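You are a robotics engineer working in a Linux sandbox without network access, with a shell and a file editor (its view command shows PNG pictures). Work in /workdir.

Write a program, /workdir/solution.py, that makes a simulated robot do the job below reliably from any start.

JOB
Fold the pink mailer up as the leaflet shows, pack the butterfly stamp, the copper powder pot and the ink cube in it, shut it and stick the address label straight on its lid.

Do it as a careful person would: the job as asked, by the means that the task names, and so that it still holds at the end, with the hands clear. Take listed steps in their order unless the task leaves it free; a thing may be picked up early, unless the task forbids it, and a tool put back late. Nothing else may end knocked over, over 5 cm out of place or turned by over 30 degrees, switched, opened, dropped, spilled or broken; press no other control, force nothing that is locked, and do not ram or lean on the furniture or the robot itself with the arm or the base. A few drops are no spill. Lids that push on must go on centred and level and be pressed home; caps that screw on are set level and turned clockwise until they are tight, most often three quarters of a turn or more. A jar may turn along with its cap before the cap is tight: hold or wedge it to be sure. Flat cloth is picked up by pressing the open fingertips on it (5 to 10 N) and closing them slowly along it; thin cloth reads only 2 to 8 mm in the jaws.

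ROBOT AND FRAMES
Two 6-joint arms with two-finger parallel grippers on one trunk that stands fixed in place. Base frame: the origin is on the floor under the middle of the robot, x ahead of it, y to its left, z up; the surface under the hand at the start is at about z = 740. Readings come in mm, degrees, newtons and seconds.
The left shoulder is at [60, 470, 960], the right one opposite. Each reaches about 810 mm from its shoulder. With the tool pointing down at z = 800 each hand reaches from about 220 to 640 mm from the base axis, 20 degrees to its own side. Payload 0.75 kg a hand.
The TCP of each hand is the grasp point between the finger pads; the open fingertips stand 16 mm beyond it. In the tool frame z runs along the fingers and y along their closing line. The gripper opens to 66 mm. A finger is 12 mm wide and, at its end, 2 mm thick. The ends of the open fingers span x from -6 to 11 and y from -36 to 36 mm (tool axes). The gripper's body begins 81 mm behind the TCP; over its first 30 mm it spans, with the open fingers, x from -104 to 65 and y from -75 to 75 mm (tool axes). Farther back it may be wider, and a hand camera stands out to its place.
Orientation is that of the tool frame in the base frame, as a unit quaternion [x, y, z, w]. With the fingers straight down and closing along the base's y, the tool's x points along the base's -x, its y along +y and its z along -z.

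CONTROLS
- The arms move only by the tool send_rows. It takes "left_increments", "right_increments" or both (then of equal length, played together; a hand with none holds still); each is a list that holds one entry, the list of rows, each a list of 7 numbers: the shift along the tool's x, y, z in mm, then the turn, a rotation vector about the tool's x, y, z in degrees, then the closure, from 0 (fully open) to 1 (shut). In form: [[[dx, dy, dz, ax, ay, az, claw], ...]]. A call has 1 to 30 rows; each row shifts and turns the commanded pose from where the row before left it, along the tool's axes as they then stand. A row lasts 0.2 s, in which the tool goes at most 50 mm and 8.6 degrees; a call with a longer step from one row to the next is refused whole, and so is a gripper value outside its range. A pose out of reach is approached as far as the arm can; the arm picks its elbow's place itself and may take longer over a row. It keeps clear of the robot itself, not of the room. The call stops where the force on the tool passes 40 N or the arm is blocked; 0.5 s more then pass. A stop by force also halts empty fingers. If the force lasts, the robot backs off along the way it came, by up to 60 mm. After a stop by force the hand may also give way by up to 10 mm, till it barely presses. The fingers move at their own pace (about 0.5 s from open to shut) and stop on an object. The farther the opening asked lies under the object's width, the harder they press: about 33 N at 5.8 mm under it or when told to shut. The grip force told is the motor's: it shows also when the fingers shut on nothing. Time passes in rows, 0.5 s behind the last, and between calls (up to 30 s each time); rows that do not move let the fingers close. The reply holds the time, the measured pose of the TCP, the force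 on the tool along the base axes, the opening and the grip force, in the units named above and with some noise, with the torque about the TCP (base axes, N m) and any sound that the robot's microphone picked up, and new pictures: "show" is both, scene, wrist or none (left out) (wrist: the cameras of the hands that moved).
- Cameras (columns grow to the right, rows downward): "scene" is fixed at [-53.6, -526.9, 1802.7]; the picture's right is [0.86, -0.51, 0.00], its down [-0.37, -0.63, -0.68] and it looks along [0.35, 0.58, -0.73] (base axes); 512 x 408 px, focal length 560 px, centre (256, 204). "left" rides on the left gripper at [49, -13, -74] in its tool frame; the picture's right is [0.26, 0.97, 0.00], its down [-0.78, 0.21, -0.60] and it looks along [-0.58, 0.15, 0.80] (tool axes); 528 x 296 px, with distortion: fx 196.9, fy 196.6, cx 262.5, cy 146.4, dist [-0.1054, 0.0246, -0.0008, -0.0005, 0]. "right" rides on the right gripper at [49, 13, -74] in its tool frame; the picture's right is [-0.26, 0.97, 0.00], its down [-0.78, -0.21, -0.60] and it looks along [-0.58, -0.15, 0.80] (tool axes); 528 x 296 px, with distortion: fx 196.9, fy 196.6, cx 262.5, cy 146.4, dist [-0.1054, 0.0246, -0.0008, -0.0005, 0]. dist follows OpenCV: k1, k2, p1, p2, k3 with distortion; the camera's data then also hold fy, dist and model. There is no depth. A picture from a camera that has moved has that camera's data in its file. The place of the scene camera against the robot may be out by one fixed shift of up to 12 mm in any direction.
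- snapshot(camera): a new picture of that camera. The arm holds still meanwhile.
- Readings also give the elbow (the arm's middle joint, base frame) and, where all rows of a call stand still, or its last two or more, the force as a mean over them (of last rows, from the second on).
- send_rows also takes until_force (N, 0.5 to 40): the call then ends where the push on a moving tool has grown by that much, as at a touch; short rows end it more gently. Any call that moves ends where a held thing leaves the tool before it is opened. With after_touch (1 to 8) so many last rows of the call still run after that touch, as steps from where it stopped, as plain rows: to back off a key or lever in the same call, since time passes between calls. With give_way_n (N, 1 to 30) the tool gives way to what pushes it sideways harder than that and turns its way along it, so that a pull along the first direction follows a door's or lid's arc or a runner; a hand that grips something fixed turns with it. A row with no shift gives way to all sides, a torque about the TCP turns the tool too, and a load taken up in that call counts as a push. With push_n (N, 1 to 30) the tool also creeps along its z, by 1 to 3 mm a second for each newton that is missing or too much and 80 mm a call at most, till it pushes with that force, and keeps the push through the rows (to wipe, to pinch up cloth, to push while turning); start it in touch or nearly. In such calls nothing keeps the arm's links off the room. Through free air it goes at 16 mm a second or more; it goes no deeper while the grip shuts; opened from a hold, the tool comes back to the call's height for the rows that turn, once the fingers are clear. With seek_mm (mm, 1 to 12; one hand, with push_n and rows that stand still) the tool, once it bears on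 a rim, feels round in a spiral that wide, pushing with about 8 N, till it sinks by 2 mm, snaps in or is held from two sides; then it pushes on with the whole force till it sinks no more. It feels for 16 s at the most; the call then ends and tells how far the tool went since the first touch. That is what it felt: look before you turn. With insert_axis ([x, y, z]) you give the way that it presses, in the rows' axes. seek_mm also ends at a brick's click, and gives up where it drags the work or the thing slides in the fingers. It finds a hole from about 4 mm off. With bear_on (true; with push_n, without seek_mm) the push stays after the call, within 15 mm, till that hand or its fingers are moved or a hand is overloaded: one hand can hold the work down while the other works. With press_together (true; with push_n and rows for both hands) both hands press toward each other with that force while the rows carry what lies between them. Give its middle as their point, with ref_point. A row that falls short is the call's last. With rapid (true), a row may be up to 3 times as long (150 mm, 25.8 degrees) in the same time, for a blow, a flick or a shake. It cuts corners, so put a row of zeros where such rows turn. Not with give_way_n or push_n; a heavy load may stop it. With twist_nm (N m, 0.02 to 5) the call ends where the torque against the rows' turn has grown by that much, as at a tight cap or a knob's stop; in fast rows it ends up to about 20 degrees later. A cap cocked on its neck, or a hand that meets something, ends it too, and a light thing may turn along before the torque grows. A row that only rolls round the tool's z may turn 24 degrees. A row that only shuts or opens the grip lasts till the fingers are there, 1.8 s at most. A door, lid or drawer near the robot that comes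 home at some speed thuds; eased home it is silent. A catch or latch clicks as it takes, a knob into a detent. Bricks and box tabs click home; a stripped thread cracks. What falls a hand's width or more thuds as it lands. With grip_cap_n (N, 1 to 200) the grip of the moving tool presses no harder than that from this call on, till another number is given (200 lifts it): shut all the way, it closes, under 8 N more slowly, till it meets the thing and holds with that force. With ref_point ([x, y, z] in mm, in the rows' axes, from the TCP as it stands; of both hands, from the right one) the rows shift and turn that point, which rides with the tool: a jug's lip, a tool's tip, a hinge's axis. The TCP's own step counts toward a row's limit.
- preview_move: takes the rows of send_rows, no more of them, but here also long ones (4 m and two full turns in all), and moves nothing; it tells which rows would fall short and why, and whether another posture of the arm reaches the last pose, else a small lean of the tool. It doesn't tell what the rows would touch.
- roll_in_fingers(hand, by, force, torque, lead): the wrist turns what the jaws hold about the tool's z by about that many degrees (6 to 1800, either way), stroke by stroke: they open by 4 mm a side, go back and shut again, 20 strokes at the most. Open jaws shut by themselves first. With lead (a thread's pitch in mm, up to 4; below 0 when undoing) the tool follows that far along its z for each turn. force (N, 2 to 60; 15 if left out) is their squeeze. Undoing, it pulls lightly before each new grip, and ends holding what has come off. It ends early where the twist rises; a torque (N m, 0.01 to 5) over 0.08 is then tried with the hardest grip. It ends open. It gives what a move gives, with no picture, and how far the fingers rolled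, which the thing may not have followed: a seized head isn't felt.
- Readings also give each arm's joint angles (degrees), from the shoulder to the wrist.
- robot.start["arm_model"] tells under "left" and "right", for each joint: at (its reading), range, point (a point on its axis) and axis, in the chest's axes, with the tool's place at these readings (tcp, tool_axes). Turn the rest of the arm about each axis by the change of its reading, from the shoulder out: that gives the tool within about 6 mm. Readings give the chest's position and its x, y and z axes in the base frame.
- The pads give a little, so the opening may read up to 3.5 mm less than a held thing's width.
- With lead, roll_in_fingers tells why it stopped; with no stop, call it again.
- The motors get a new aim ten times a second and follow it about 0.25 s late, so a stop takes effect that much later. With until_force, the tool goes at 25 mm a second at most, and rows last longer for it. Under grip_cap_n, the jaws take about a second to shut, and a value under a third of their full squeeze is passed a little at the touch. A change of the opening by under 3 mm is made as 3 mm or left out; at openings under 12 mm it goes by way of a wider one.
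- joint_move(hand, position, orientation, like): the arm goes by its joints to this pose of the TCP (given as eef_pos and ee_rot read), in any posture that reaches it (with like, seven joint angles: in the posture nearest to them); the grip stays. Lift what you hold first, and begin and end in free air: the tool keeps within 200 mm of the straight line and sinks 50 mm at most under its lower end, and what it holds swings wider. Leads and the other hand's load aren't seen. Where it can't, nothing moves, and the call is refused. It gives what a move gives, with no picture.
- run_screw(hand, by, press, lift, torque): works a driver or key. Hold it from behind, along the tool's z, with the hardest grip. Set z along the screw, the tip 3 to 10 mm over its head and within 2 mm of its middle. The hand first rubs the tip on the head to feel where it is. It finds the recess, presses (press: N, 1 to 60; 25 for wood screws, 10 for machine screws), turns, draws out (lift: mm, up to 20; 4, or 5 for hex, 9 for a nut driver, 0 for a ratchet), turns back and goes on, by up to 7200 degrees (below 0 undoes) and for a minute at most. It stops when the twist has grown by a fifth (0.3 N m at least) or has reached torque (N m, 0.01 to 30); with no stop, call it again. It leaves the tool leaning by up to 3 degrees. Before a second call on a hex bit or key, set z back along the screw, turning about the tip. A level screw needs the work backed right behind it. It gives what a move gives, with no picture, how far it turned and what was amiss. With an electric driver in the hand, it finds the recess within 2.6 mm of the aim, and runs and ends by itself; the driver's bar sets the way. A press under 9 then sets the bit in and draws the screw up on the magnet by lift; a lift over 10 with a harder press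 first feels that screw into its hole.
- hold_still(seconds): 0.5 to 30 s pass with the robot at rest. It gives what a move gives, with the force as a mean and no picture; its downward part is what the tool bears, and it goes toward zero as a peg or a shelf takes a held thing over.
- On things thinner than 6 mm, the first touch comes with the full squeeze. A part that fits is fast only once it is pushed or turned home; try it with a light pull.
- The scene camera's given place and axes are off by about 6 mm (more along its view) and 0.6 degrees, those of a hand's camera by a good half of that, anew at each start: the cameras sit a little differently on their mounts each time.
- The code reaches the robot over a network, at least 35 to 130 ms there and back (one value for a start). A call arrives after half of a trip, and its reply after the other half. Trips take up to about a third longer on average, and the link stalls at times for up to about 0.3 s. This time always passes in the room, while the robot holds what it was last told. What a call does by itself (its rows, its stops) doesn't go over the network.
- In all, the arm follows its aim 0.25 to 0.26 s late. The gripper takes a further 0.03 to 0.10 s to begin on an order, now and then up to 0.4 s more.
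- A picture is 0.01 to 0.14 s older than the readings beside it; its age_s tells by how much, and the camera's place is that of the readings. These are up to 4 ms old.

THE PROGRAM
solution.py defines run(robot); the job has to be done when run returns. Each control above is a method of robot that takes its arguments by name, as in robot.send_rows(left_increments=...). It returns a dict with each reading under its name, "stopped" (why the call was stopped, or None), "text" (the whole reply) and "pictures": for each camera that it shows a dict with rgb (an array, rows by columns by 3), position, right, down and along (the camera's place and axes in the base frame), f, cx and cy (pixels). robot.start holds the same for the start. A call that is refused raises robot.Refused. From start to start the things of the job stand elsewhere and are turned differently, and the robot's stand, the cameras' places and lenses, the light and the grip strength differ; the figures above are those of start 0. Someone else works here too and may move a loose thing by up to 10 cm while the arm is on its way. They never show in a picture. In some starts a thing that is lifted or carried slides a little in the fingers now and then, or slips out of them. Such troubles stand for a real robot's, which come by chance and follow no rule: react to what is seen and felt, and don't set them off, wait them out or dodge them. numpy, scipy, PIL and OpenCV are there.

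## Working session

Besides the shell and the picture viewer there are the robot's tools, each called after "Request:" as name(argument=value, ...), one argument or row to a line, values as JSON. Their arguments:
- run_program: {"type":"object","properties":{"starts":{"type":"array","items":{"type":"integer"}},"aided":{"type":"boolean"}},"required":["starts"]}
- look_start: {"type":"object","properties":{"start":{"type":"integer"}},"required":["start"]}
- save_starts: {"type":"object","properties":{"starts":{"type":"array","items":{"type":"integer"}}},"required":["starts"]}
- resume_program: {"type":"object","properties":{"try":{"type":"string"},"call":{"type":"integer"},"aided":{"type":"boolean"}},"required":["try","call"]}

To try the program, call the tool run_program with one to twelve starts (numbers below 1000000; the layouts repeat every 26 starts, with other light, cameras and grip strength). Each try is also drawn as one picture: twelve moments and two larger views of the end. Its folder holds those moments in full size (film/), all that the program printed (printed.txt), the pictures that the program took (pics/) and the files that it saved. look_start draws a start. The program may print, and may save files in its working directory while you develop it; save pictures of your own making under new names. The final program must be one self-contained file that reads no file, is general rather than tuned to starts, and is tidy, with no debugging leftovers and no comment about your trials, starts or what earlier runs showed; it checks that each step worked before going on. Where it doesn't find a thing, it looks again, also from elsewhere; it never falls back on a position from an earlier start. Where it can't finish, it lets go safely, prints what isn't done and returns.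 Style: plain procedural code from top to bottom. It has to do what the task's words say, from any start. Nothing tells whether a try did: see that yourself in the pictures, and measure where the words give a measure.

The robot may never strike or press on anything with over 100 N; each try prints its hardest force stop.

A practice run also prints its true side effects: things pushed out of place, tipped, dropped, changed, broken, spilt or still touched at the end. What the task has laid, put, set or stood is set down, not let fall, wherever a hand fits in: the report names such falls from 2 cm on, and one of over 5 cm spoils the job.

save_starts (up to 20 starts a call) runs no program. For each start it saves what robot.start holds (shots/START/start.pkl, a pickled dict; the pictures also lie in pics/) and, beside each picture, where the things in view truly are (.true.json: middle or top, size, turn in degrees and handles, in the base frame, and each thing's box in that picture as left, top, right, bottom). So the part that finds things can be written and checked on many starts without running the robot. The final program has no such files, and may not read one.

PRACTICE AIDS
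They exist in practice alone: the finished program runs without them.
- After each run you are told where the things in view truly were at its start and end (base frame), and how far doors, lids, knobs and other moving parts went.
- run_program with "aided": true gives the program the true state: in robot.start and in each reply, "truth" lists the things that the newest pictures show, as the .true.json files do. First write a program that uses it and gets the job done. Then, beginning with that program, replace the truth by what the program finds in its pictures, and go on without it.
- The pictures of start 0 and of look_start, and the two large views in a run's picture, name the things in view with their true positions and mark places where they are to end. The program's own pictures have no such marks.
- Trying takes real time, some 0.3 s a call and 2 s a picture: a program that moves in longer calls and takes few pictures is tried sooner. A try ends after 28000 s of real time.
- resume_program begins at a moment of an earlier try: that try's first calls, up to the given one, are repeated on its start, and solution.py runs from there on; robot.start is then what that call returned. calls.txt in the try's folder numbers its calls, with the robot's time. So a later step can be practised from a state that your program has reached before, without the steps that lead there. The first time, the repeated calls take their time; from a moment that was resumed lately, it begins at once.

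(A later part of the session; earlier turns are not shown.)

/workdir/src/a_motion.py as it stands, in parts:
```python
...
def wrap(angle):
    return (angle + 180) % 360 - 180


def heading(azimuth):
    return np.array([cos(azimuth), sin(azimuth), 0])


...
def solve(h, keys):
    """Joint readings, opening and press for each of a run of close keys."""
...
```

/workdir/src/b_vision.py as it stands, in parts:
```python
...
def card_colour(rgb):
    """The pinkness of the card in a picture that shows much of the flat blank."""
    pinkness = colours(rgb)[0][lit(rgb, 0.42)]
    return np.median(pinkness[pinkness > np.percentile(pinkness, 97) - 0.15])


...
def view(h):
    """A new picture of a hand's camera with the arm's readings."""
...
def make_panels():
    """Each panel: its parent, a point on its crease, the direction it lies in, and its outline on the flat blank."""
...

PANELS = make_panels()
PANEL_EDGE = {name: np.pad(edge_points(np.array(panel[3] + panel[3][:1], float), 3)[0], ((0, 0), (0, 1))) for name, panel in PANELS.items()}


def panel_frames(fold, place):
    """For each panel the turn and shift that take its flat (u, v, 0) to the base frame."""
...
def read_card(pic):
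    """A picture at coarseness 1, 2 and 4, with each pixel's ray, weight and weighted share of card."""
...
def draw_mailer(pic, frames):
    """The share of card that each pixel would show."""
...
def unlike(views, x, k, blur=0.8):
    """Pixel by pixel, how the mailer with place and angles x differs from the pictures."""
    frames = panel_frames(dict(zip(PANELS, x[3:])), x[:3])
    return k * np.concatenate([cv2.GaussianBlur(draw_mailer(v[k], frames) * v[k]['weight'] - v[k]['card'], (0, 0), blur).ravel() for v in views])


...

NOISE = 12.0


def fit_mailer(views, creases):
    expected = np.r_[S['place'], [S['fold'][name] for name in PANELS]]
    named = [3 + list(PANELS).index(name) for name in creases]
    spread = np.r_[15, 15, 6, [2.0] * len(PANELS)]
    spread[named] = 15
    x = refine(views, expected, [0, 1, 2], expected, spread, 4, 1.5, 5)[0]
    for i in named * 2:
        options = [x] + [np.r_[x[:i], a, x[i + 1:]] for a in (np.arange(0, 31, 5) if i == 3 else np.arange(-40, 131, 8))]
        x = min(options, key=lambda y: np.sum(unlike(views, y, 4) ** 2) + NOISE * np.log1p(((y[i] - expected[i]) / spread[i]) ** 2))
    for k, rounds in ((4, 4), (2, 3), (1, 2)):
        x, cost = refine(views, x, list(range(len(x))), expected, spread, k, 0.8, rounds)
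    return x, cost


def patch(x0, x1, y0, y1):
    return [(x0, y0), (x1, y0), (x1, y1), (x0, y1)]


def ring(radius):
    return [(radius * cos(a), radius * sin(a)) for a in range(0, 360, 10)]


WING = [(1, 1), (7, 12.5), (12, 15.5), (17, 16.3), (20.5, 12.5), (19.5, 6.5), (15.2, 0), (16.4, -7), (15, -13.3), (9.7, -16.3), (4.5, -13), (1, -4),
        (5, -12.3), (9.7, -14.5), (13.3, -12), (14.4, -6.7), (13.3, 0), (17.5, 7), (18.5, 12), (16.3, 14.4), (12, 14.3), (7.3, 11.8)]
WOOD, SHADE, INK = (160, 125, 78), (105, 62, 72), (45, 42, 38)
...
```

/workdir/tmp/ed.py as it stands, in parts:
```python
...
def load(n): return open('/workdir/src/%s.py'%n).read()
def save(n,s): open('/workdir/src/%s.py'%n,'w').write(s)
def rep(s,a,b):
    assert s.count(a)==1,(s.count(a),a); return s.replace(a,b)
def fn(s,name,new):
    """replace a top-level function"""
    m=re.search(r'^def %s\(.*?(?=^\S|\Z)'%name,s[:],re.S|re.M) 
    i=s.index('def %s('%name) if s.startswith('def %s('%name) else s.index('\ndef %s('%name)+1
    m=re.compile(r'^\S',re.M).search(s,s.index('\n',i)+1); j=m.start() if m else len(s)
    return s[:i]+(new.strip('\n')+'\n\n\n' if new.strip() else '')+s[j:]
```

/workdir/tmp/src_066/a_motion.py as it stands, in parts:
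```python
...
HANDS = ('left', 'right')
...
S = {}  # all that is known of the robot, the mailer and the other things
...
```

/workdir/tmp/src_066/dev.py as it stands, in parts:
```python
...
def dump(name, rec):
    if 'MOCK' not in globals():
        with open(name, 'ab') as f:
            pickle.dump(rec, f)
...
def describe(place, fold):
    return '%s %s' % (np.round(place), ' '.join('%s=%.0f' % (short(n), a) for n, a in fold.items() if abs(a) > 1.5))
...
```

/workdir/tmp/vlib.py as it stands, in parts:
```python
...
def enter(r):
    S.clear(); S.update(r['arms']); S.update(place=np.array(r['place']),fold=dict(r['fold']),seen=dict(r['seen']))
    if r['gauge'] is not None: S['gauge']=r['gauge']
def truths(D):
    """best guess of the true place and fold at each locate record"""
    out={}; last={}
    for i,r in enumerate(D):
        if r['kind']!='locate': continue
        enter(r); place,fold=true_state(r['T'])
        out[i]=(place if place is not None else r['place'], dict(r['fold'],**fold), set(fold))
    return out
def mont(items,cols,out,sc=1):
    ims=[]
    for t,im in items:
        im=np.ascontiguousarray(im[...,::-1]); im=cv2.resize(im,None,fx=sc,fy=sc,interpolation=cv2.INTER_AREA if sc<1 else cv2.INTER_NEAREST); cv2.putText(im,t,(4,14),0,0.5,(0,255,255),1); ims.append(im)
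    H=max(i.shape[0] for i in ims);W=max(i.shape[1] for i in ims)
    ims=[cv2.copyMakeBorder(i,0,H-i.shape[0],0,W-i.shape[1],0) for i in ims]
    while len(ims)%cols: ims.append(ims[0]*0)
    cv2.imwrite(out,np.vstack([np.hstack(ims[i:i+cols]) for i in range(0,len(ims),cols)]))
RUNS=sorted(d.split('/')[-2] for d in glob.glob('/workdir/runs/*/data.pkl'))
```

```bash
cd /workdir && cat src/dev.py && cat dev/mock.py && cat tmp/vlib.py tmp/v5.py tmp/ed.py
```

```text
# ================================================================ development hooks
import pickle, sys, os, time
np.set_printoptions(precision=1, suppress=True, linewidth=200)
CK, UPTO, USE = None, None, set()
NAMES = {'front wall': 'front', 'back wall': 'back', 'tuck flap': 'tuck', 'lid': 'lid'}
for _h in HANDS:
    NAMES.update({_h + ' outer wall': _h + ' outer', _h + ' wall top': _h + ' top', _h + ' inner wall': _h + ' inner', _h + ' lid wing': _h + ' wing',
                  _h + ' front ear': _h + ' front ear', _h + ' back ear': _h + ' back ear'})
def short(n):
    for a, b in {'left ': 'L', 'right ': 'R', 'front ear': 'fe', 'back ear': 'be', 'front': 'F', 'back': 'B', 'outer': 'out', 'inner': 'in', 'base': 'T'}.items():
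        n = n.replace(a, b)
    return n
def note(*a):
    if 'MOCK' not in globals():
        with open('notes.txt', 'a') as f:
            print('%4d' % S['robot'].n, *a, file=f)
def dump(name, rec):
    if 'MOCK' not in globals():
        with open(name, 'ab') as f:
            pickle.dump(rec, f)
def local(h, point=TIP):
    return ((where(h, point)[0] - at(0, 0, 0)) @ Rz(S['place'][2])).round(1)
def callers():
    f, names = sys._getframe(1), []
    while f:
        names.append('%s:%d' % (f.f_code.co_name, f.f_lineno) if f.f_back and f.f_back.f_code.co_name == 'counted' else f.f_code.co_name); f = f.f_back
    return '<'.join(n for n in names[:names.index('counted')] if n not in ('take', 'play', 'send', 'g', 'check', 'send_rows', '<dictcomp>')) if 'counted' in names else ''
class Counter:
    def __init__(s, robot, n=0):
        s.robot, s.n, s.start, s.Refused, s.truth = robot, n, robot.start, robot.Refused, {}
    def __getattr__(s, k):
        f = getattr(s.robot, k)
        def g(*a, **kw):
            s.n += 1
            r = f(*a, **kw)
            if k == 'snapshot':
                s.truth = {t['name']: t for t in r.get('truth', [])}
            return r
        return g
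_take = take
def take(reply):
    _take(reply)
    if 'cmd' in S['left'] and 'MOCK' not in globals():
        extra = [x for x in reply.get('text', '').split('\n') if not re.match(r'(left|right)[_ ]|t:|chest|truth|stops so far', x) and 'picture' not in x]
        if extra:
            note('TEXT', str(extra)[:200])
        rec = dict(n=S['robot'].n, t=reply['t'], by=callers())
        for h in HANDS:
            a = S[h]
            Y = Rz(S['place'][2]) if 'place' in S else np.eye(3)
            rec[h] = dict(q=a['q'].copy(), aim=a['aim'].copy(), press=a['press'], F=np.array(reply[h + '_wrist_force']) @ Y, w=a['width'],
                          off=(where(h)[0] - aimed(h)[0]) @ Y, tip=local(h) if 'place' in S else where(h)[0])
        dump('log.pkl', rec)
    return reply
_view = view
def view(h):
    pic = _view(h)
    pic['truth'], pic['n'] = S['robot'].truth, S['robot'].n
    pic['others'] = {k: (S[k]['q'].copy(), S[k]['width']) for k in HANDS}
    return pic
def gauge(p, yaw):
    """Truth frame -> calibrated frame."""
    a, b = S.get('gauge', (np.zeros(3), np.zeros(3)))
    d = Rz(b[2] - a[2]) @ [p[0] - a[0], p[1] - a[1], 0]
    return np.array([b[0] + d[0], b[1] + d[1], p[2]]), yaw + b[2] - a[2]
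def true_state(T):
    fold = {NAMES[n[12:]]: t['now'] for n, t in T.items() if n[12:] in NAMES and 'now' in t}
    t = T.get('pink mailer')
    if t is None:
        return None, fold
    yaws = [t['yaw']]
    for n, k in (('right outer wall', 90), ('left outer wall', -90), ('front wall', 180), ('back wall', 0)):
        w = T.get('pink mailer ' + n)
        if w:
            a = np.degrees(np.arctan2(w['axis'][1], w['axis'][0])) + k
            yaws.append(t['yaw'] + (a - t['yaw'] + 90) % 180 - 90)
    yaw = np.mean(yaws)
    fold['base'] = t['tilt']
    p, yaw = gauge(np.array(t['centre']) - 51.5 * (1 - cos(t['tilt'])) * heading(yaw + 90), yaw)
    return np.r_[p[:2], yaw], fold
def scene_truth():
    S['robot'].snapshot(camera='scene')
    return S['robot'].truth
def describe(place, fold):
    return '%s %s' % (np.round(place), ' '.join('%s=%.0f' % (short(n), a) for n, a in fold.items() if abs(a) > 1.5))
def packed_pic(pic):
    return dict({k: v for k, v in pic.items() if k not in ('rgb', 'rays')}, png=cv2.imencode('.png', pic['rgb'])[1])
def context():
    return dict(n=S['robot'].n, by=callers(), arms={h: {k: v for k, v in S[h].items()} for h in HANDS}, gauge=S.get('gauge'), place=np.copy(S.get('place')), fold=dict(S['fold']), seen=dict(S['seen']))
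REAL = {k: globals().get(k) for k in ('locate', 'spot', 'search', 'overview', 'calibrate')}
def locate(creases):
    if 'MOCK' in globals():
        S['fold']['back'] = max(S['fold']['back'], 36 * (S['fold']['back'] > 31))
        return
    pics = [view(h) for h in HANDS]
    T = dict(pics[0]['truth'], **pics[1]['truth'])
    place, fold = true_state(T)
    if place is None or any(n not in fold for n in PANELS if n != 'tuck' and 'wing' not in n) or any(n not in fold for n in creases):
        T = dict(scene_truth(), **T)
        place, fold = true_state(T)
    dump('data.pkl', dict(context(), kind='locate', creases=tuple(creases), pics=[packed_pic(p) for p in pics], T=T))
    moved = place - S['place'] if place is not None else None
    if place is not None:
        S['place'] = place
    S['fold'].update(fold)
    note(describe(S['place'], fold), '| moved', moved, '| unknown', ' '.join(short(n) for n in PANELS if n not in fold and 'wing' not in n and n != 'tuck'), '|', callers().split('<')[-1])
def probe(tag):
    if 'MOCK' in globals():
        return
    T = scene_truth()
    place, fold = true_state(T)
    note('  probe %-7s' % tag, describe(place - S['place'] if place is not None else 0, fold), '|',
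         *['%s off %s w%.1f' % (h[0], ((where(h)[0] - aimed(h)[0]) @ Rz(S['place'][2])).round(), S[h]['width']) for h in HANDS], 'CLICK' * S['clicked'])
def true_thing(T, name):
    t = T[name]
    return gauge(np.array(t['centre']) + [0, 0, t['size'][2] / 2], t['yaw'])
def spot(name, h):
    if 'MOCK' in globals():
        return True
    pic = view(h)
    dump('data.pkl', dict(context(), kind='spot', name=name, pics=[packed_pic(pic)], T=pic['truth']))
    if name not in pic['truth']:
        return False
    before = S['seen'][name][0]
    S['seen'][name] = true_thing(pic['truth'], name)
    note('spot', name, S['seen'][name], 'tilt', pic['truth'][name]['tilt'], 'moved', S['seen'][name][0] - before, 'in box', (S['seen'][name][0] - at(0, 0)) @ Rz(S['place'][2]), wrap(S['seen'][name][1] - S['place'][2]))
    return True
def search(name):
    if 'MOCK' in globals():
        return True
    T = scene_truth()
    if name not in T:
        T = S['first']
    S['seen'][name] = true_thing(T, name)
    return True
def overview():
    if 'MOCK' in globals():
        T = {t['name']: t for t in S['robot'].start['truth']}
        S['seen'] = {n: true_thing(T, n) for n in list(ITEMS) + [LABEL]}
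    else:
        r = S['robot'].snapshot(camera='scene')
        T = dict({t['name']: t for t in S['robot'].start['truth']}, **S['robot'].truth)
        pics = [view(h) for h in HANDS]
        for p in pics:
            T = dict(T, **p['truth'])
        dump('data.pkl', dict(context(), kind='overview', pics=[packed_pic(p) for p in [dict(r['pictures']['scene'])] + pics], T=T))
    S['first'] = T
    S.pop('gauge', None)
    S['place'] = true_state(T)[0]
    return True
def calibrate(pics):
    if 'MOCK' in globals():
        return True
    dump('data.pkl', dict(context(), kind='survey', pics=[packed_pic(p) for p in pics], T=S['first']))
    true = S['place'].copy()
    ok = REAL['calibrate'](pics)
    S['gauge'] = true, S['place'].copy()
    note('gauge', S['place'] - true)
    return ok
_attempt = attempt
def run(robot):
    first, t0 = 0, time.time()
    if CK:
        import base64
        d = pickle.loads(base64.b64decode(CK))
        S.clear(); S.update(d['S']); first = d['k'] + 1
        S['robot'] = Counter(robot, d['n'])
    else:
        setup(Counter(robot))
    for k, (what, tries, act, *args) in list(enumerate(steps()))[first:]:
        count = [0]
        def counted(*a):
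            count[0] += 1
            return act(*a)
        note('== %d %s' % (k, what))
        try:
            attempt(what, counted, *args, tries=tries)
        except Failed as e:
            print('FAILED step %d %s at call %d: %s' % (k, e, S['robot'].n, describe(S.get('place', 0), S['fold'])))
            return
        if count[0] > 1 + (act in (turn_blank, fold_back_wall)):
            print('step %d (%s) took %d tries' % (k, what, count[0]))
        if 'MOCK' not in globals():
            keep = {a: v for a, v in S.items() if a not in ('robot', 'reply')}
            pickle.dump(dict(S=keep, k=k, n=S['robot'].n), open('ck_%02d.pkl' % k, 'wb'))
        if k == UPTO:
            break
    print('ended after step %d, call %d, %.0f s real' % (k, S['robot'].n, time.time() - t0))
"""Kinematic stand-in: python3 dev/mock.py START...; checks reach and clearances only."""
import sys, pickle, json, glob, numpy as np, os, cv2
from scipy.spatial.transform import Rotation
src=''.join(open('/workdir/src/%s.py'%n).read() for n in ('a_motion','b_vision','c_job','dev'))
V=int(os.environ.get('V',0))
def one(sn):
    start=pickle.load(open(f'/workdir/shots/{sn}/start.pkl','rb'))
    T={}
    for f in glob.glob(f'/workdir/shots/{sn}/pics/*.true.json'):
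        for t in json.load(open(f))['things']: T[t['name']]=t
    start['truth']=list(T.values())
    G={'__name__':'sol'}; exec(compile(src,'solution.py','exec'),G); S=G['S']
    GRID={}
    for n,(_,_,_,o) in G['PANELS'].items():
        o=np.array(o,np.float32); g=[(u,v,0) for u in np.arange(o[:,0].min(),o[:,0].max(),9) for v in np.arange(o[:,1].min(),o[:,1].max(),9) if cv2.pointPolygonTest(o,(float(u),float(v)),False)>0]
        GRID[n]=np.array(g+[(*p,0) for p in G['edge_points'](np.vstack([o,o[:1]]),6)[0]])
    out=[]; seenbad={}
    class R:
        Refused=RuntimeError
        def __init__(s): s.start=start; s.r=dict(start,text='t: 0 click'); s.n=0; s.pics=0
        def send_rows(s,**k):
            s.n+=1; r=dict(s.r)
            for h in ('left','right'):
                rows=k.get(h+'_increments')
                if not rows: continue
                assert len(rows[0])<=30
                for w in rows[0]: assert np.linalg.norm(w[:3])<=50 and np.linalg.norm(w[3:6])<=8.6 and 0<=w[6]<=1
                arm=S[h]; q=arm['aim']; p,Rm=G['fk'](arm,q)[:2]
                r[h+'_eef_pos']=list(p); r[h+'_ee_rot']=list(Rotation.from_matrix(Rm).as_quat()); r[h+'_joint angles']=list(np.insert(np.degrees(q),2,0))
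                by=G['callers'](); w=66*(1-rows[0][-1][6]); n=len(rows[0])
                if w<0.1 and ('pinch' in by or 'fold_wing' in by or 0<s.r[h+'_gripper_width']==2.5): w=2.5
                if w<0.1 and ('roll_side' in by or 'latch' in by): w=8.4
                if w<0.1 and ('pick_up' in by and by.startswith('grip') or S['carrying'] and h=='left'): w=40
                r[h+'_gripper_width']=w
            r['t']+=0.2*n+0.5; s.r=r; return r
        def snapshot(s,camera): s.pics+=1; return dict(s.r,pictures=start['pictures'])
    play=G['play']
    def checked(paths,free=False,**kw):
        for h,path in paths.items():
            o=G['other'](h); worst={}
            po,Ro=G['fk'](S[o],S[o]['aim'])[:2]; Bo=G['hand_balls'](o,S[o]['opening']); Po=po+Bo[:,:3]@Ro.T
            frames=G['panel_frames'](S['fold'],S['place']) if 'place' in S and V>1 else {}; keep=[2,3]+list(range(6,18))
            by=G['callers']().replace('checked<','')
            last=S[h]['aim']
            for i,(q,w,_) in enumerate(path):
                if len(paths)>1: po,Ro=G['fk'](S[o],paths[o][i][0])[:2]; Po=po+Bo[:,:3]@Ro.T
                p,Rm=G['fk'](S[h],q)[:2]
                B=G['hand_balls'](h,w); P=p+B[:,:3]@Rm.T
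                d={'stand':(np.hypot(np.maximum(P[:,0]-180,0),np.maximum(P[:,2]-833,0))-B[:,3]).min()-6,'table':(P[8:,2]-740-B[8:,3]).min(),
                   'jump':25-np.degrees(np.abs(q-last).max()),'q6':175-abs(np.degrees(q[5]))}
                last=q
                d['other']=(np.linalg.norm(P[:,None]-Po,axis=2)-B[:,3:]-Bo[:,3]).min()
                if 'far' in S: d['leaflet']=(S['far']+15-(P[:,0]+B[:,3]-0.6*(P[:,2]-740)))[np.abs(P[:,1]-T['pink mailer']['centre'][1])<230].min(initial=99)
                for n in S['seen']:
                    if not(('pack' in by or 'clear_space' in by) and n==cur[0] or 'label' in by and n=='address label'): d[n.split()[-1]]=(G['gap'](P,[n])-B[:,3]).min()
                for n,(Q,t) in frames.items():
                    if n!='base': d[n]=(np.linalg.norm((GRID[n]@Q.T+t)[:,None]-P[keep],axis=2)-B[keep,3]).min()+3
                for k,v in d.items(): worst[k]=min(worst.get(k,99),v)
            if V and worst['jump']<3: print(by,np.degrees([S[h]['aim']]+[x[0] for x in path])[:,3:].round().tolist())
            for k,v in worst.items():
                if v<3 and not (k=='stamp' and v>-1):
                    kk=(by.split('<')[-1] if V else by.split('<')[-1].split(':')[0],h[0],k); seenbad[kk]=min(seenbad.get(kk,99),round(v))
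        return play(paths,free,**kw)
    G['play']=checked
    cur=[None]; pick=G['pick_up']
    def pick_up(name):
        cur[0]=name
        if 'clear_space' in G['callers'](): out.append('MOVE '+name.split()[-1])
        return pick(name)
    G['pick_up']=pick_up
    mr=G['make_room']
    def make_room(h,stage):
        mr(h,stage); out.append('%s(%d,%d|%d)'%(G['short'](stage).replace('left','L').replace('right','R'),*S['place'][:2],G['best_place'](stage)[1]))
    G['make_room']=make_room
    att=G['attempt']
    def attempt(what,act,*a,tries):
        def named(*b): return act(*b)
        return att(what,act,*a,tries=tries)
    G['MOCK']=True
    def callers():
        f,names=sys._getframe(1),[]
        while f:
            names.append('%s:%d'%(f.f_code.co_name,f.f_lineno) if f.f_back and f.f_back.f_code.co_name=='counted' else f.f_code.co_name); f=f.f_back
        return '<'.join(n for n in names[:names.index('counted')] if n not in ('take','play','send','g','checked','send_rows','<dictcomp>')) if 'counted' in names else ''
    G['callers']=callers
    rb=R(); G['print']=lambda *a: out.append('\n   !! '+' '.join(map(str,a))[:150]) if not a[0].startswith('ended') else None
    G['run'](rb)
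    print('%2d'%sn,' '.join(out),'calls',rb.n,'t',round(rb.r['t']))
    if seenbad: print('     ',', '.join('%s %s %s %d'%(*k,v) for k,v in seenbad.items()))
os.chdir('/workdir/tmp')
for a in sys.argv[1:]: one(int(a))
import sys, pickle, glob, time, numpy as np, cv2
sys.path.insert(0,'/workdir/tmp')
from data import load as load_run
G={'__name__':'sol'}
src=''.join(open('/workdir/src/%s.py'%n).read() for n in ('a_motion','b_vision','c_job','dev'))
exec(compile(src,'sol','exec'),G)
globals().update({k:v for k,v in G.items() if not k.startswith('__')})
def enter(r):
    S.clear(); S.update(r['arms']); S.update(place=np.array(r['place']),fold=dict(r['fold']),seen=dict(r['seen']))
    if r['gauge'] is not None: S['gauge']=r['gauge']
def truths(D):
    """best guess of the true place and fold at each locate record"""
    out={}; last={}
    for i,r in enumerate(D):
        if r['kind']!='locate': continue
        enter(r); place,fold=true_state(r['T'])
        out[i]=(place if place is not None else r['place'], dict(r['fold'],**fold), set(fold))
    return out
def mont(items,cols,out,sc=1):
    ims=[]
    for t,im in items:
        im=np.ascontiguousarray(im[...,::-1]); im=cv2.resize(im,None,fx=sc,fy=sc,interpolation=cv2.INTER_AREA if sc<1 else cv2.INTER_NEAREST); cv2.putText(im,t,(4,14),0,0.5,(0,255,255),1); ims.append(im)
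    H=max(i.shape[0] for i in ims);W=max(i.shape[1] for i in ims)
    ims=[cv2.copyMakeBorder(i,0,H-i.shape[0],0,W-i.shape[1],0) for i in ims]
    while len(ims)%cols: ims.append(ims[0]*0)
    cv2.imwrite(out,np.vstack([np.hstack(ims[i:i+cols]) for i in range(0,len(ims),cols)]))
RUNS=sorted(d.split('/')[-2] for d in glob.glob('/workdir/runs/*/data.pkl'))
import os; os.environ['OMP_NUM_THREADS']=os.environ['OPENBLAS_NUM_THREADS']='1'
from vlib import *
cv2.setNumThreads(1)
def one(run,only=None):
    D=load_run(run); TR=truths(D); out=[]
    col={h:np.median([card_colour(p['rgb']) for r in D if r['kind']=='survey' for p in r['pics'] if p['hand']==h]) for h in HANDS}
    for i,(place,fold,known) in TR.items():
        if only and i not in only: continue
        r=D[i]; enter(r)
        for h in HANDS: S[h]['pink']=col[h]
        t=time.time()
        pics=[p for p in r['pics'] if not S[p['hand']]['press']]
        if not pics: continue
        views=[read_card(p) for p in pics]
        x,cost=fit_mailer(views,r['creases'])
        out.append(dict(run=run,i=i,by=r['by'].split('<')[-1].split(':')[0],x=x,cost=cost,true=np.r_[place,[fold[n] for n in PANELS]],known=known,creases=r['creases'],t=time.time()-t,
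                        start=np.r_[r['place'],[r['fold'][n] for n in PANELS]],hands=''.join(p['hand'][0] for p in pics)))
    return out
if __name__=='__main__':
    from multiprocessing import Pool
    with Pool(2) as P: R=sum(P.map(one,[r for r in RUNS if any(r.startswith(a) for a in sys.argv[1:])],1),[])
    pickle.dump(R,open('v5.pkl','wb'))
import re
def load(n): return open('/workdir/src/%s.py'%n).read()
def save(n,s): open('/workdir/src/%s.py'%n,'w').write(s)
def rep(s,a,b):
    assert s.count(a)==1,(s.count(a),a); return s.replace(a,b)
def fn(s,name,new):
    """replace a top-level function"""
    m=re.search(r'^def %s\(.*?(?=^\S|\Z)'%name,s[:],re.S|re.M) 
    i=s.index('def %s('%name) if s.startswith('def %s('%name) else s.index('\ndef %s('%name)+1
    m=re.compile(r'^\S',re.M).search(s,s.index('\n',i)+1); j=m.start() if m else len(s)
    return s[:i]+(new.strip('\n')+'\n\n\n' if new.strip() else '')+s[j:]
```

```bash
cd /workdir && cp -r src tmp/src_067pre && cd tmp && cat v6.py v12.py v13.py data.py && ls ../runs | tail -30 | tr '\n' ' ' && cat n.sh
```

```text
from vlib import *
R=pickle.load(open('v5.pkl','rb')); names=list(PANELS); lim=float(sys.argv[1]) if len(sys.argv)>1 else 1
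print(len(R),'t',np.mean([r['t'] for r in R]).round(1))
by={}
for r in R:
    e=r['x']-r['true']; e[:2]=e[:2]@Rz(r['true'][2])[:2,:2]; r['e']=e; by.setdefault(r['by']+' '+r['hands'],[]).append(r)
for k,rs in by.items():
    E=np.array([r['e'] for r in rs]); s='%-22s n%3d'%(k,len(rs))+''.join(' %s %+.1f~%.1f'%(a,np.median(E[:,j]),np.percentile(np.abs(E[:,j]-np.median(E[:,j])),85)) for j,a in enumerate('uvy'))
    for j,n in enumerate(names):
        v=[r['e'][3+j] for r in rs if n in r['known']]
        if len(v)>1 and np.percentile(np.abs(v),85)>2.5*lim: s+=' %s %+.0f~%.0f'%(short(n),np.median(v),np.percentile(np.abs(v-np.median(v)),85))
    print(s[:190])
from vlib import *
R=pickle.load(open('v5.pkl','rb')); names=list(PANELS)
for r in R:
    e=r['x']-r['true']; e[:2]=e[:2]@Rz(r['true'][2])[:2,:2]
    bad=[(short(n),round(r['true'][3+j]),round(r['x'][3+j])) for j,n in enumerate(names) if n in r['known'] and abs(e[3+j])>(6 if n in('back','base') else 15)]
    if np.hypot(*e[:2])>5 or abs(e[2])>1.5 or bad: print(r['run'][1:3],r['run'][9:],r['i'],r['by'],r['hands'],e[:3].round(),*['%s %d>%d'%b for b in bad])
from vlib import *
R=pickle.load(open('v5.pkl','rb')); items=[]; cache={}
for a in sys.argv[1:]:
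    run,i=a.split(':'); i=int(i); D=cache.setdefault(run,load_run(run)); r=D[i]; enter(r)
    q=[x for x in R if x['run']==run and x['i']==i][0]
    for h in HANDS: S[h]['pink']=np.median([card_colour(p['rgb']) for p in D[1]['pics'] if p['hand']==h])
    for pic in r['pics']:
        if S[pic['hand']]['press']: continue
        v=read_card(pic)[1]; im=pic['rgb'].copy(); c,C=v['pose']
        for n,(Q,t) in panel_frames(dict(zip(PANELS,q['x'][3:])),q['x'][:3]).items():
            cv2.polylines(im,[np.int32(project(pic,(PANEL_EDGE[n]@Q.T+t-c)@C)*8-4)],True,(0,255,0),1,cv2.LINE_AA,3)
        items+=[(a,pic['rgb'][:250,130:400]),('',im[:250,130:400])]
mont(items,6,'m.png',1)
import pickle, glob, cv2, numpy as np
def load(run):
    d=glob.glob(f'/workdir/runs/{run}*')[0]; f=open(d+'/data.pkl','rb'); out=[]
    while True:
        try: r=pickle.load(f)
        except EOFError: return out
        for p in r['pics']: p['rgb']=cv2.imdecode(p.pop('png'),1)
        out.append(r)
061_start7 062_start0 062_start13 062_start14 062_start16 062_start5 062_start7 063_start0 063_start13 063_start14 063_start16 063_start5 063_start7 064_start5 065_start0 065_start14 065_start15 065_start16 065_start19 065_start2 065_start5 065_start8 066_start0 066_start10 066_start14 066_start16 066_start19 066_start22 066_start23 066_start7 #!/bin/bash
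# n.sh run a b : notes between steps a and b
awk -v a=$2 -v b=$3 '/== /{k=$3} k>=a && k<=b' /workdir/runs/$1/notes.txt | sed -e 's/| unknown.*|/|/' -e 's/TEXT ..stopped in/STOP/' -e 's/: the force on the tool passed its limit at//' -e 's/(the readings.*//' -e 's/  */ /g' -e 's/\. / /g' -e 's/\.\]/]/g' | cut -c1-${4:-190}
```

```bash
cd /workdir/tmp && cat > e70.py <<'EOF'
from ed import *
s=load('b_vision')
s=fn(s,'refine','''
def cost(r, x, prior):
    return r @ r + NOISE * np.log1p(((x - prior[0]) / prior[1]) ** 2).sum()


def scan(views, x, prior, i, grid):
    """The best of x and of its variants that have the values of a grid from index i on."""
    options = [x] + [np.r_[x[:i], values, x[i + np.size(values):]] for values in grid]
    return min(options, key=lambda y: cost(unlike(views, y, 4), y, prior))


def refine(views, x, prior, free, k, rounds, blur=0.8):
    """Damped Gauss-Newton steps on some of the parameters, each drawn toward what is expected of it."""
    r = unlike(views, x, k, blur)
    for _ in range(rounds):
        J = np.array([unlike(views, x + k * e, k, blur) - unlike(views, x - k * e, k, blur) for e in np.eye(len(x))[free]]) / (2 * k)
        pull = (NOISE / (prior[1] ** 2 + (x - prior[0]) ** 2))[free]
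        step = np.zeros(len(x))
        step[free] = -np.linalg.solve(J @ J.T + np.diag(pull + 0.02), J @ r + pull * (x - prior[0])[free])
        options = [(r, x)] + [(unlike(views, x + f * step, k, blur), x + f * step) for f in (0.4, 1, 2)]
        r, better = min(options, key=lambda option: cost(*option, prior))
        x, change = better, np.abs(better - x).max()
        if change < 0.25 * k:
            break
    return x


def fit_place(views, x, prior, reach=100):
    x = scan(views, x, prior, 0, x[:2] + reach * np.mgrid[-1:1:9j, -1:1:9j].reshape(2, -1).T)
    x = scan(views, x, prior, 2, x[2] + np.arange(-40, 41, 8))
    return refine(views, x, prior, [0, 1, 2], 4, 8, 1.5)


def fit_creases(views, x, prior, creases):
    """Try each crease at all angles; the three of a side go together."""
    for name in creases:
        grid = np.arange(0, 31, 5) if name == 'base' else np.arange(-40, 131, 8)
        if name.endswith('outer'):
            grid = [(a, min(0.7 * b, 90), max(0.3 * b, b - 90)) for a in range(0, 91, 10) for b in range(0, 181, 20)]
        if not name.endswith(('top', 'inner')):
            x = scan(views, x, prior, INDEX[name], grid)
    return x


def believed(creases=()):
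    """The mailer's place and angles as last known, and how far each may be out."""
    return np.r_[S['place'], [S['fold'][name] for name in PANELS]], np.r_[15, 15, 6, [15 if name in creases else 2 for name in PANELS]]


def confirmed(views, x):
    """The share of the mailer's outline that the pictures fill with card."""
    drawn = [draw_mailer(v[2], panel_frames(dict(zip(PANELS, x[3:])), x[:3])) for v in views]
    return sum(np.sum(d * v[2]['card']) for d, v in zip(drawn, views)) / (sum(np.sum(d * v[2]['weight']) for d, v in zip(drawn, views)) + 30)
''')
s=rep(s,"NOISE = 12.0\n\n\n","")
s=rep(s,"PANELS = make_panels()\n","PANELS = make_panels()\nINDEX = {name: 3 + i for i, name in enumerate(PANELS)}  # the mailer's parameters are x, y, yaw and its creases' angles\nNOISE = 12.0\n")
s=fn(s,'fit_mailer','''
def fit_mailer(views, creases):
    """The parameters of the mailer that explain the pictures best; the creases named may have moved far."""
    prior = believed(creases)
    starts = prior[0], fit_creases(views, prior[0], prior, creases)
    options = [fit_creases(views, fit_place(views, x, prior), prior, creases) for x in starts[:1 + np.any(starts[0] != starts[1])]]
    x = min(options, key=lambda y: cost(unlike(views, y, 4), y, prior))
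    free = [0, 1, 2] + [INDEX[name] for name in PANELS if name not in S['latched']]
    for k, rounds in ((4, 4), (2, 3), (1, 2)):
        x = refine(views, x, prior, free, k, rounds)
    return x


def locate(hands):
    """Measure the mailer's place and the creases that are being worked on with the cameras of some hands."""
    views = [read_card(view(h)) for h in hands]
    x = fit_mailer(views, S['creases'])
    if confirmed(views, x) < 0.6:
        return False
    S['place'] = np.r_[x[:2], wrap(x[2])]
    S['fold'].update({name: x[INDEX[name]] for name in S['creases']})
    S['fold']['base'] = max(S['fold']['base'], 0)
    return True
''')
save('b_vision',s)
EOF
python3 e70.py && cat > v5.py <<'EOF'
import os; os.environ['OMP_NUM_THREADS']=os.environ['OPENBLAS_NUM_THREADS']='1'
from vlib import *
cv2.setNumThreads(1)
PERT=int(os.environ.get('PERT',0))
def step_creases(r):
    by=r['by'].split('<')[-1].split(':')[0]; f=r['fold']; c=r['creases']
    sides=[h for h in HANDS if f[h+' outer']>80 and f[h+' top']+f[h+' inner']>150]
    lat=[]
    if by in('crease_side','roll_side','latch_side'):
        h=[n for n in c if 'outer' in n]; h=h[0].split()[0] if len(h)==1 else ('left' if r['arms']['right']['holds']=='wall' else 'right')
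        c=[h+' outer',h+' top',h+' inner']+['back']*(h=='right')
        if h=='left': lat=['base','back','front','right outer','right top','right inner','right front ear','right back ear']
    elif by in ('pack','fold_lid_flaps','shut_lid','stick_label'):
        lat=[n for n in PANELS if n not in('lid','tuck') and 'wing' not in n]
        c={'pack':[],'fold_lid_flaps':['left wing','right wing','tuck','lid'],'shut_lid':['lid','tuck'],'stick_label':[]}[by]
    elif by=='fold_back_ear': c=['right back ear' if r['step']==4 else 'left back ear']
    elif by=='fold_front_ear': c=['left front ear' if r['step']==9 else 'right front ear','front','back']
    else: c={'turn_blank':[],'fold_back_wall':['back'],'start_front_wall':['base','back','front'],'fold_front_wall':['front','left front ear','right front ear','back'],'square_up':['front','back','base']}.get(by,[])
    return c,lat
def one(run,only=None):
    D=load_run(run); TR=truths(D); out=[]; rng=np.random.default_rng(1)
    marks=[(int(l.split()[0]),int(l.split()[2])) for l in open(f'/workdir/runs/{run}/notes.txt') if ' == ' in l]
    if not [r for r in D if r['kind']=='survey']: return out
    col={h:np.median([card_colour(p['rgb']) for r in D if r['kind']=='survey' for p in r['pics'] if p['hand']==h]) for h in HANDS}
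    for i,(place,fold,known) in TR.items():
        if only and i not in only: continue
        r=D[i]; enter(r); r['step']=[k for n,k in marks if n<r['n']][-1]
        for h in HANDS: S[h]['pink']=col[h]
        t=time.time()
        pics=[p for p in r['pics'] if not S[p['hand']]['press'] and not (p['hand']=='left' and S['left']['width']<60)]
        if not pics: continue
        views=[read_card(p) for p in pics]
        c,S['latched']=step_creases(r)
        for n in S['latched']:
            if n!='base': S['fold'][n]=88.5 if n in('front','back') else 90
            else: S['fold'][n]=0
        if PERT:
            a=rng.uniform(0,360); S['place']=S['place']+np.r_[rng.uniform(20,100)*heading(a)[:2],rng.uniform(-20,20)]
        x=fit_mailer(views,c)
        out.append(dict(run=run,i=i,by=r['by'].split('<')[-1].split(':')[0],x=x,hit=confirmed(views,x),true=np.r_[place,[fold[n] for n in PANELS]],known=known&set(c),creases=c,t=time.time()-t,
                        start=np.r_[r['place'],[r['fold'][n] for n in PANELS]],hands=''.join(p['hand'][0] for p in pics)))
    return out
if __name__=='__main__':
    from multiprocessing import Pool
    with Pool(2) as P: R=sum(P.map(one,[r for r in RUNS if any(r.startswith(a) for a in sys.argv[1:])],1),[])
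    pickle.dump(R,open('v5.pkl','wb'))
EOF
time python3 v5.py 066 065_start5 065_start2 063_start16 && python3 v6.py && python3 v12.py && python3 -c "
import pickle,numpy as np
R=pickle.load(open('v5.pkl','rb')); by={}
for r in R: by.setdefault(r['by'],[]).append(r['hit'])
print({k:round(min(v),2) for k,v in by.items()})"
```

```text
410 t 0.9
turn_blank lr          n 25 u -0.0~1.0 v -0.0~1.0 y +0.0~0.3
fold_back_ear l        n 22 u +0.1~1.1 v +0.7~1.0 y -0.0~0.3
fold_back_ear r        n 22 u -0.3~0.8 v +0.4~0.8 y -0.0~0.3
fold_back_wall l       n 46 u -0.2~1.2 v -0.0~1.2 y +0.1~0.3
start_front_wall l     n 11 u -0.3~1.4 v -0.1~1.1 y -0.1~0.3
start_front_wall r     n 22 u -0.1~1.2 v +0.7~0.9 y -0.1~0.3
fold_front_wall r      n 23 u +0.1~1.2 v +0.2~0.8 y -0.0~0.4 F +0~3 Lfe +0~8 Rfe +1~6
fold_front_ear r       n 22 u -0.1~1.2 v -0.4~0.9 y +0.1~0.3 F +3~4 Rfe -2~3
fold_front_ear l       n 22 u -0.4~1.4 v +0.3~1.6 y -0.1~0.6 F -0~5 Lfe -1~2
right_front_wall l     n 20 u -0.4~1.4 v +0.1~1.4 y -0.0~0.5
crease_side lr         n 10 u -0.9~1.2 v -0.3~0.9 y -0.0~0.2 Rout +2~1
crease_side l          n 18 u -0.2~1.0 v -0.6~1.3 y +0.1~0.4 Lin -3~1
roll_side l            n 30 u -0.6~1.5 v -0.8~1.5 y +0.0~0.3 Ltop -4~1 Lin +3~2
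 l                     n 18 u -0.8~1.4 v -0.4~1.0 y -0.2~0.6
 r                     n  8 u +3.1~5.9 v +10.6~9.7 y +2.8~2.2
crease_side r          n 20 u +0.1~1.4 v -0.5~1.0 y +0.1~0.4 Rin -5~2
roll_side r            n 18 u +0.2~2.0 v -0.5~4.3 y +0.2~0.5 Rin +1~8
roll_side lr           n  2 u -0.2~0.2 v -0.2~0.0 y +0.0~0.1 Rtop -3~2 Rin +3~2
place_tray lr          n  2 u +0.0~0.2 v -0.2~0.3 y +0.2~0.1
pack r                 n 12 u +0.9~1.8 v -0.8~0.6 y +0.2~0.2
fold_lid_flaps lr      n  8 u -0.5~1.0 v -0.4~0.7 y -0.0~0.4 tuck +3~4 Lwing +1~2 Rwing +3~4
shut_lid r             n  4 u +0.7~1.2 v -0.3~0.2 y +0.1~0.4 lid +2~3 tuck +1~5
shut_lid lr            n  4 u -0.7~1.5 v -1.2~0.8 y -0.1~0.3
stick_label lr         n  8 u -0.1~1.4 v -1.6~1.5 y -0.3~0.6
 lr                    n  6 u +0.6~1.0 v +0.1~0.7 y -0.2~0.3
pack lr                n  6 u -0.5~0.5 v -0.3~0.8 y +0.2~0.2
latch_side r           n  1 u +3.0~0.0 v +9.9~0.0 y +0.7~0.0
63 16 31 roll_side l [-10.  -0.  -1.]
66 22 28  r [-4. 11.  4.]
66 22 30  r [-3. 10.  4.]
66 22 32 crease_side r [-2.  6.  2.]
66 22 35 roll_side r [3. 7. 1.]
66 22 36  r [ 3. 10.  2.]
66 22 37 roll_side r [ 3. 11.  2.]
66 22 38 roll_side r [ 3. 15.  2.] B 74>66
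66 22 39  r [ 5. 15.  3.]
66 22 40  r [ 8. 14.  3.]
66 22 41  r [ 8. 12.  3.]
66 22 42 latch_side r [ 3. 10.  1.]
66 7 4 turn_blank lr [ -1.  -1. 360.]
{'turn_blank': np.float32(0.97), 'fold_back_ear': np.float32(0.97), 'fold_back_wall': np.float32(0.97), 'start_front_wall': np.float32(0.97), 'fold_front_wall': np.float32(0.96), 'fold_front_ear': np.float32(0.96), 'right_front_wall': np.float32(0.96), 'crease_side': np.float32(0.96), 'roll_side': np.float32(0.95), '': np.float32(0.95), 'place_tray': np.float32(0.97), 'pack': np.float32(0.9), 'fold_lid_flaps': np.float32(0.84), 'shut_lid': np.float32(0.84), 'stick_label': np.float32(0.66), 'latch_side': np.float32(0.94)}
real	3m23.664s
user	6m10.682s
sys	0m1.305s
```

```bash
cd /workdir/tmp && rm -f m.png && python3 v13.py 063_start16:31 066_start22:28 066_start22:39 && python3 -c "
from vlib import *
R=pickle.load(open('v5.pkl','rb'))
for r in R:
    if (r['run'],r['i']) in (('063_start16',31),('066_start22',28),('066_start22',39)):
        print(describe(r['true'][:3],dict(zip(PANELS,r['true'][3:])))); print('  fit',describe(r['x'][:3],dict(zip(PANELS,r['x'][3:]))), r['hit']); print('  start',describe(r['start'][:3],dict(zip(PANELS,r['start'][3:]))))
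" && ls m.png
```

```text
[ 356.  -69. -106.] F=88 B=92 Lfe=86 Lbe=88 Lout=90 Ltop=90 Lin=90 Rfe=87 Rbe=88
  fit [ 359.  -59. -107.] F=88 B=94 tuck=-2 Lfe=86 Lbe=88 Lout=88 Ltop=90 Lin=90 Rfe=87 Rbe=88 0.9527452
  start [ 356.  -69. -106.] F=88 B=92 Lfe=86 Lbe=88 Lout=90 Ltop=90 Lin=90 Rfe=87 Rbe=88
[407.  63. -78.] T=7 F=83 B=79 Lfe=91 Lbe=86 Lout=7 Rfe=88 Rbe=79
  fit [416.  70. -74.] T=-14 F=83 B=69 Lfe=91 Lbe=88 Rfe=88 Rbe=79 Rout=2 0.95524883
  start [412.  69. -79.] F=83 B=79 Lfe=91 Lbe=88 Rfe=88 Rbe=79
[322.  54. -59.] T=4 F=78 B=70 Lfe=91 Lbe=88 Rfe=88 Rbe=88 Rout=90 Rtop=90 Rin=90
  fit [337.  58. -57.] T=-16 F=79 B=64 Lfe=91 Lbe=86 Rfe=88 Rbe=92 Rout=40 Rtop=90 Rin=90 0.967761
  start [326.  52. -58.] T=5 F=78 B=74 Lfe=91 Lbe=86 Rfe=88 Rbe=92 Rout=90 Rtop=90 Rin=90
m.png
```

View /workdir/tmp/m.png

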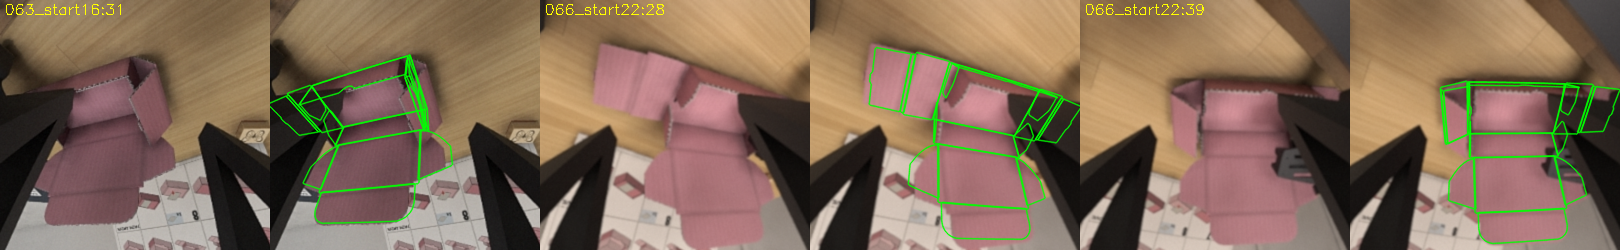

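```bash
cd /workdir/tmp && cat > v14.py <<'EOF'
from vlib import *
from v5 import step_creases
run,i='063_start16',31
D=load_run(run); r=D[i]; enter(r); r['step']=0
for h in HANDS: S[h]['pink']=np.median([card_colour(p['rgb']) for p in D[1]['pics'] if p['hand']==h])
print(r['creases'],step_creases(r),[S[h]['holds'] for h in HANDS])
pic=[p for p in r['pics'] if not S[p['hand']]['press']][0]; v=read_card(pic)
R=pickle.load(open('v5.pkl','rb')); x=[q for q in R if q['run']==run and q['i']==i][0]['x']
j=INDEX['left outer']
for a in range(40,91,10):
    print(a,[int(np.sum(unlike([v],np.r_[x[:j],a,min(.7*b,90),max(.3*b,b-90),x[j+3:]],4)**2)) for b in range(60,181,20)])
g=lambda a:np.uint8(np.repeat(np.clip(a,0,1)[...,None],3,2)*255)
mont([('',pic['rgb']),('card',g(v[1]['card'])),('weight',g(v[1]['weight']))],3,'m.png')
EOF
rm -f m.png; python3 v14.py; ls m.png
```

```text
() (['right outer', 'right top', 'right inner', 'back'], []) [None, 'ear']
40 [1182, 1081, 1017, 1018, 1051, 1084, 1120]
50 [767, 701, 688, 700, 723, 751, 792]
60 [434, 423, 421, 430, 446, 464, 495]
70 [479, 469, 465, 466, 470, 479, 498]
80 [820, 812, 808, 808, 811, 813, 817]
90 [886, 886, 886, 887, 887, 887, 887]
m.png
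```

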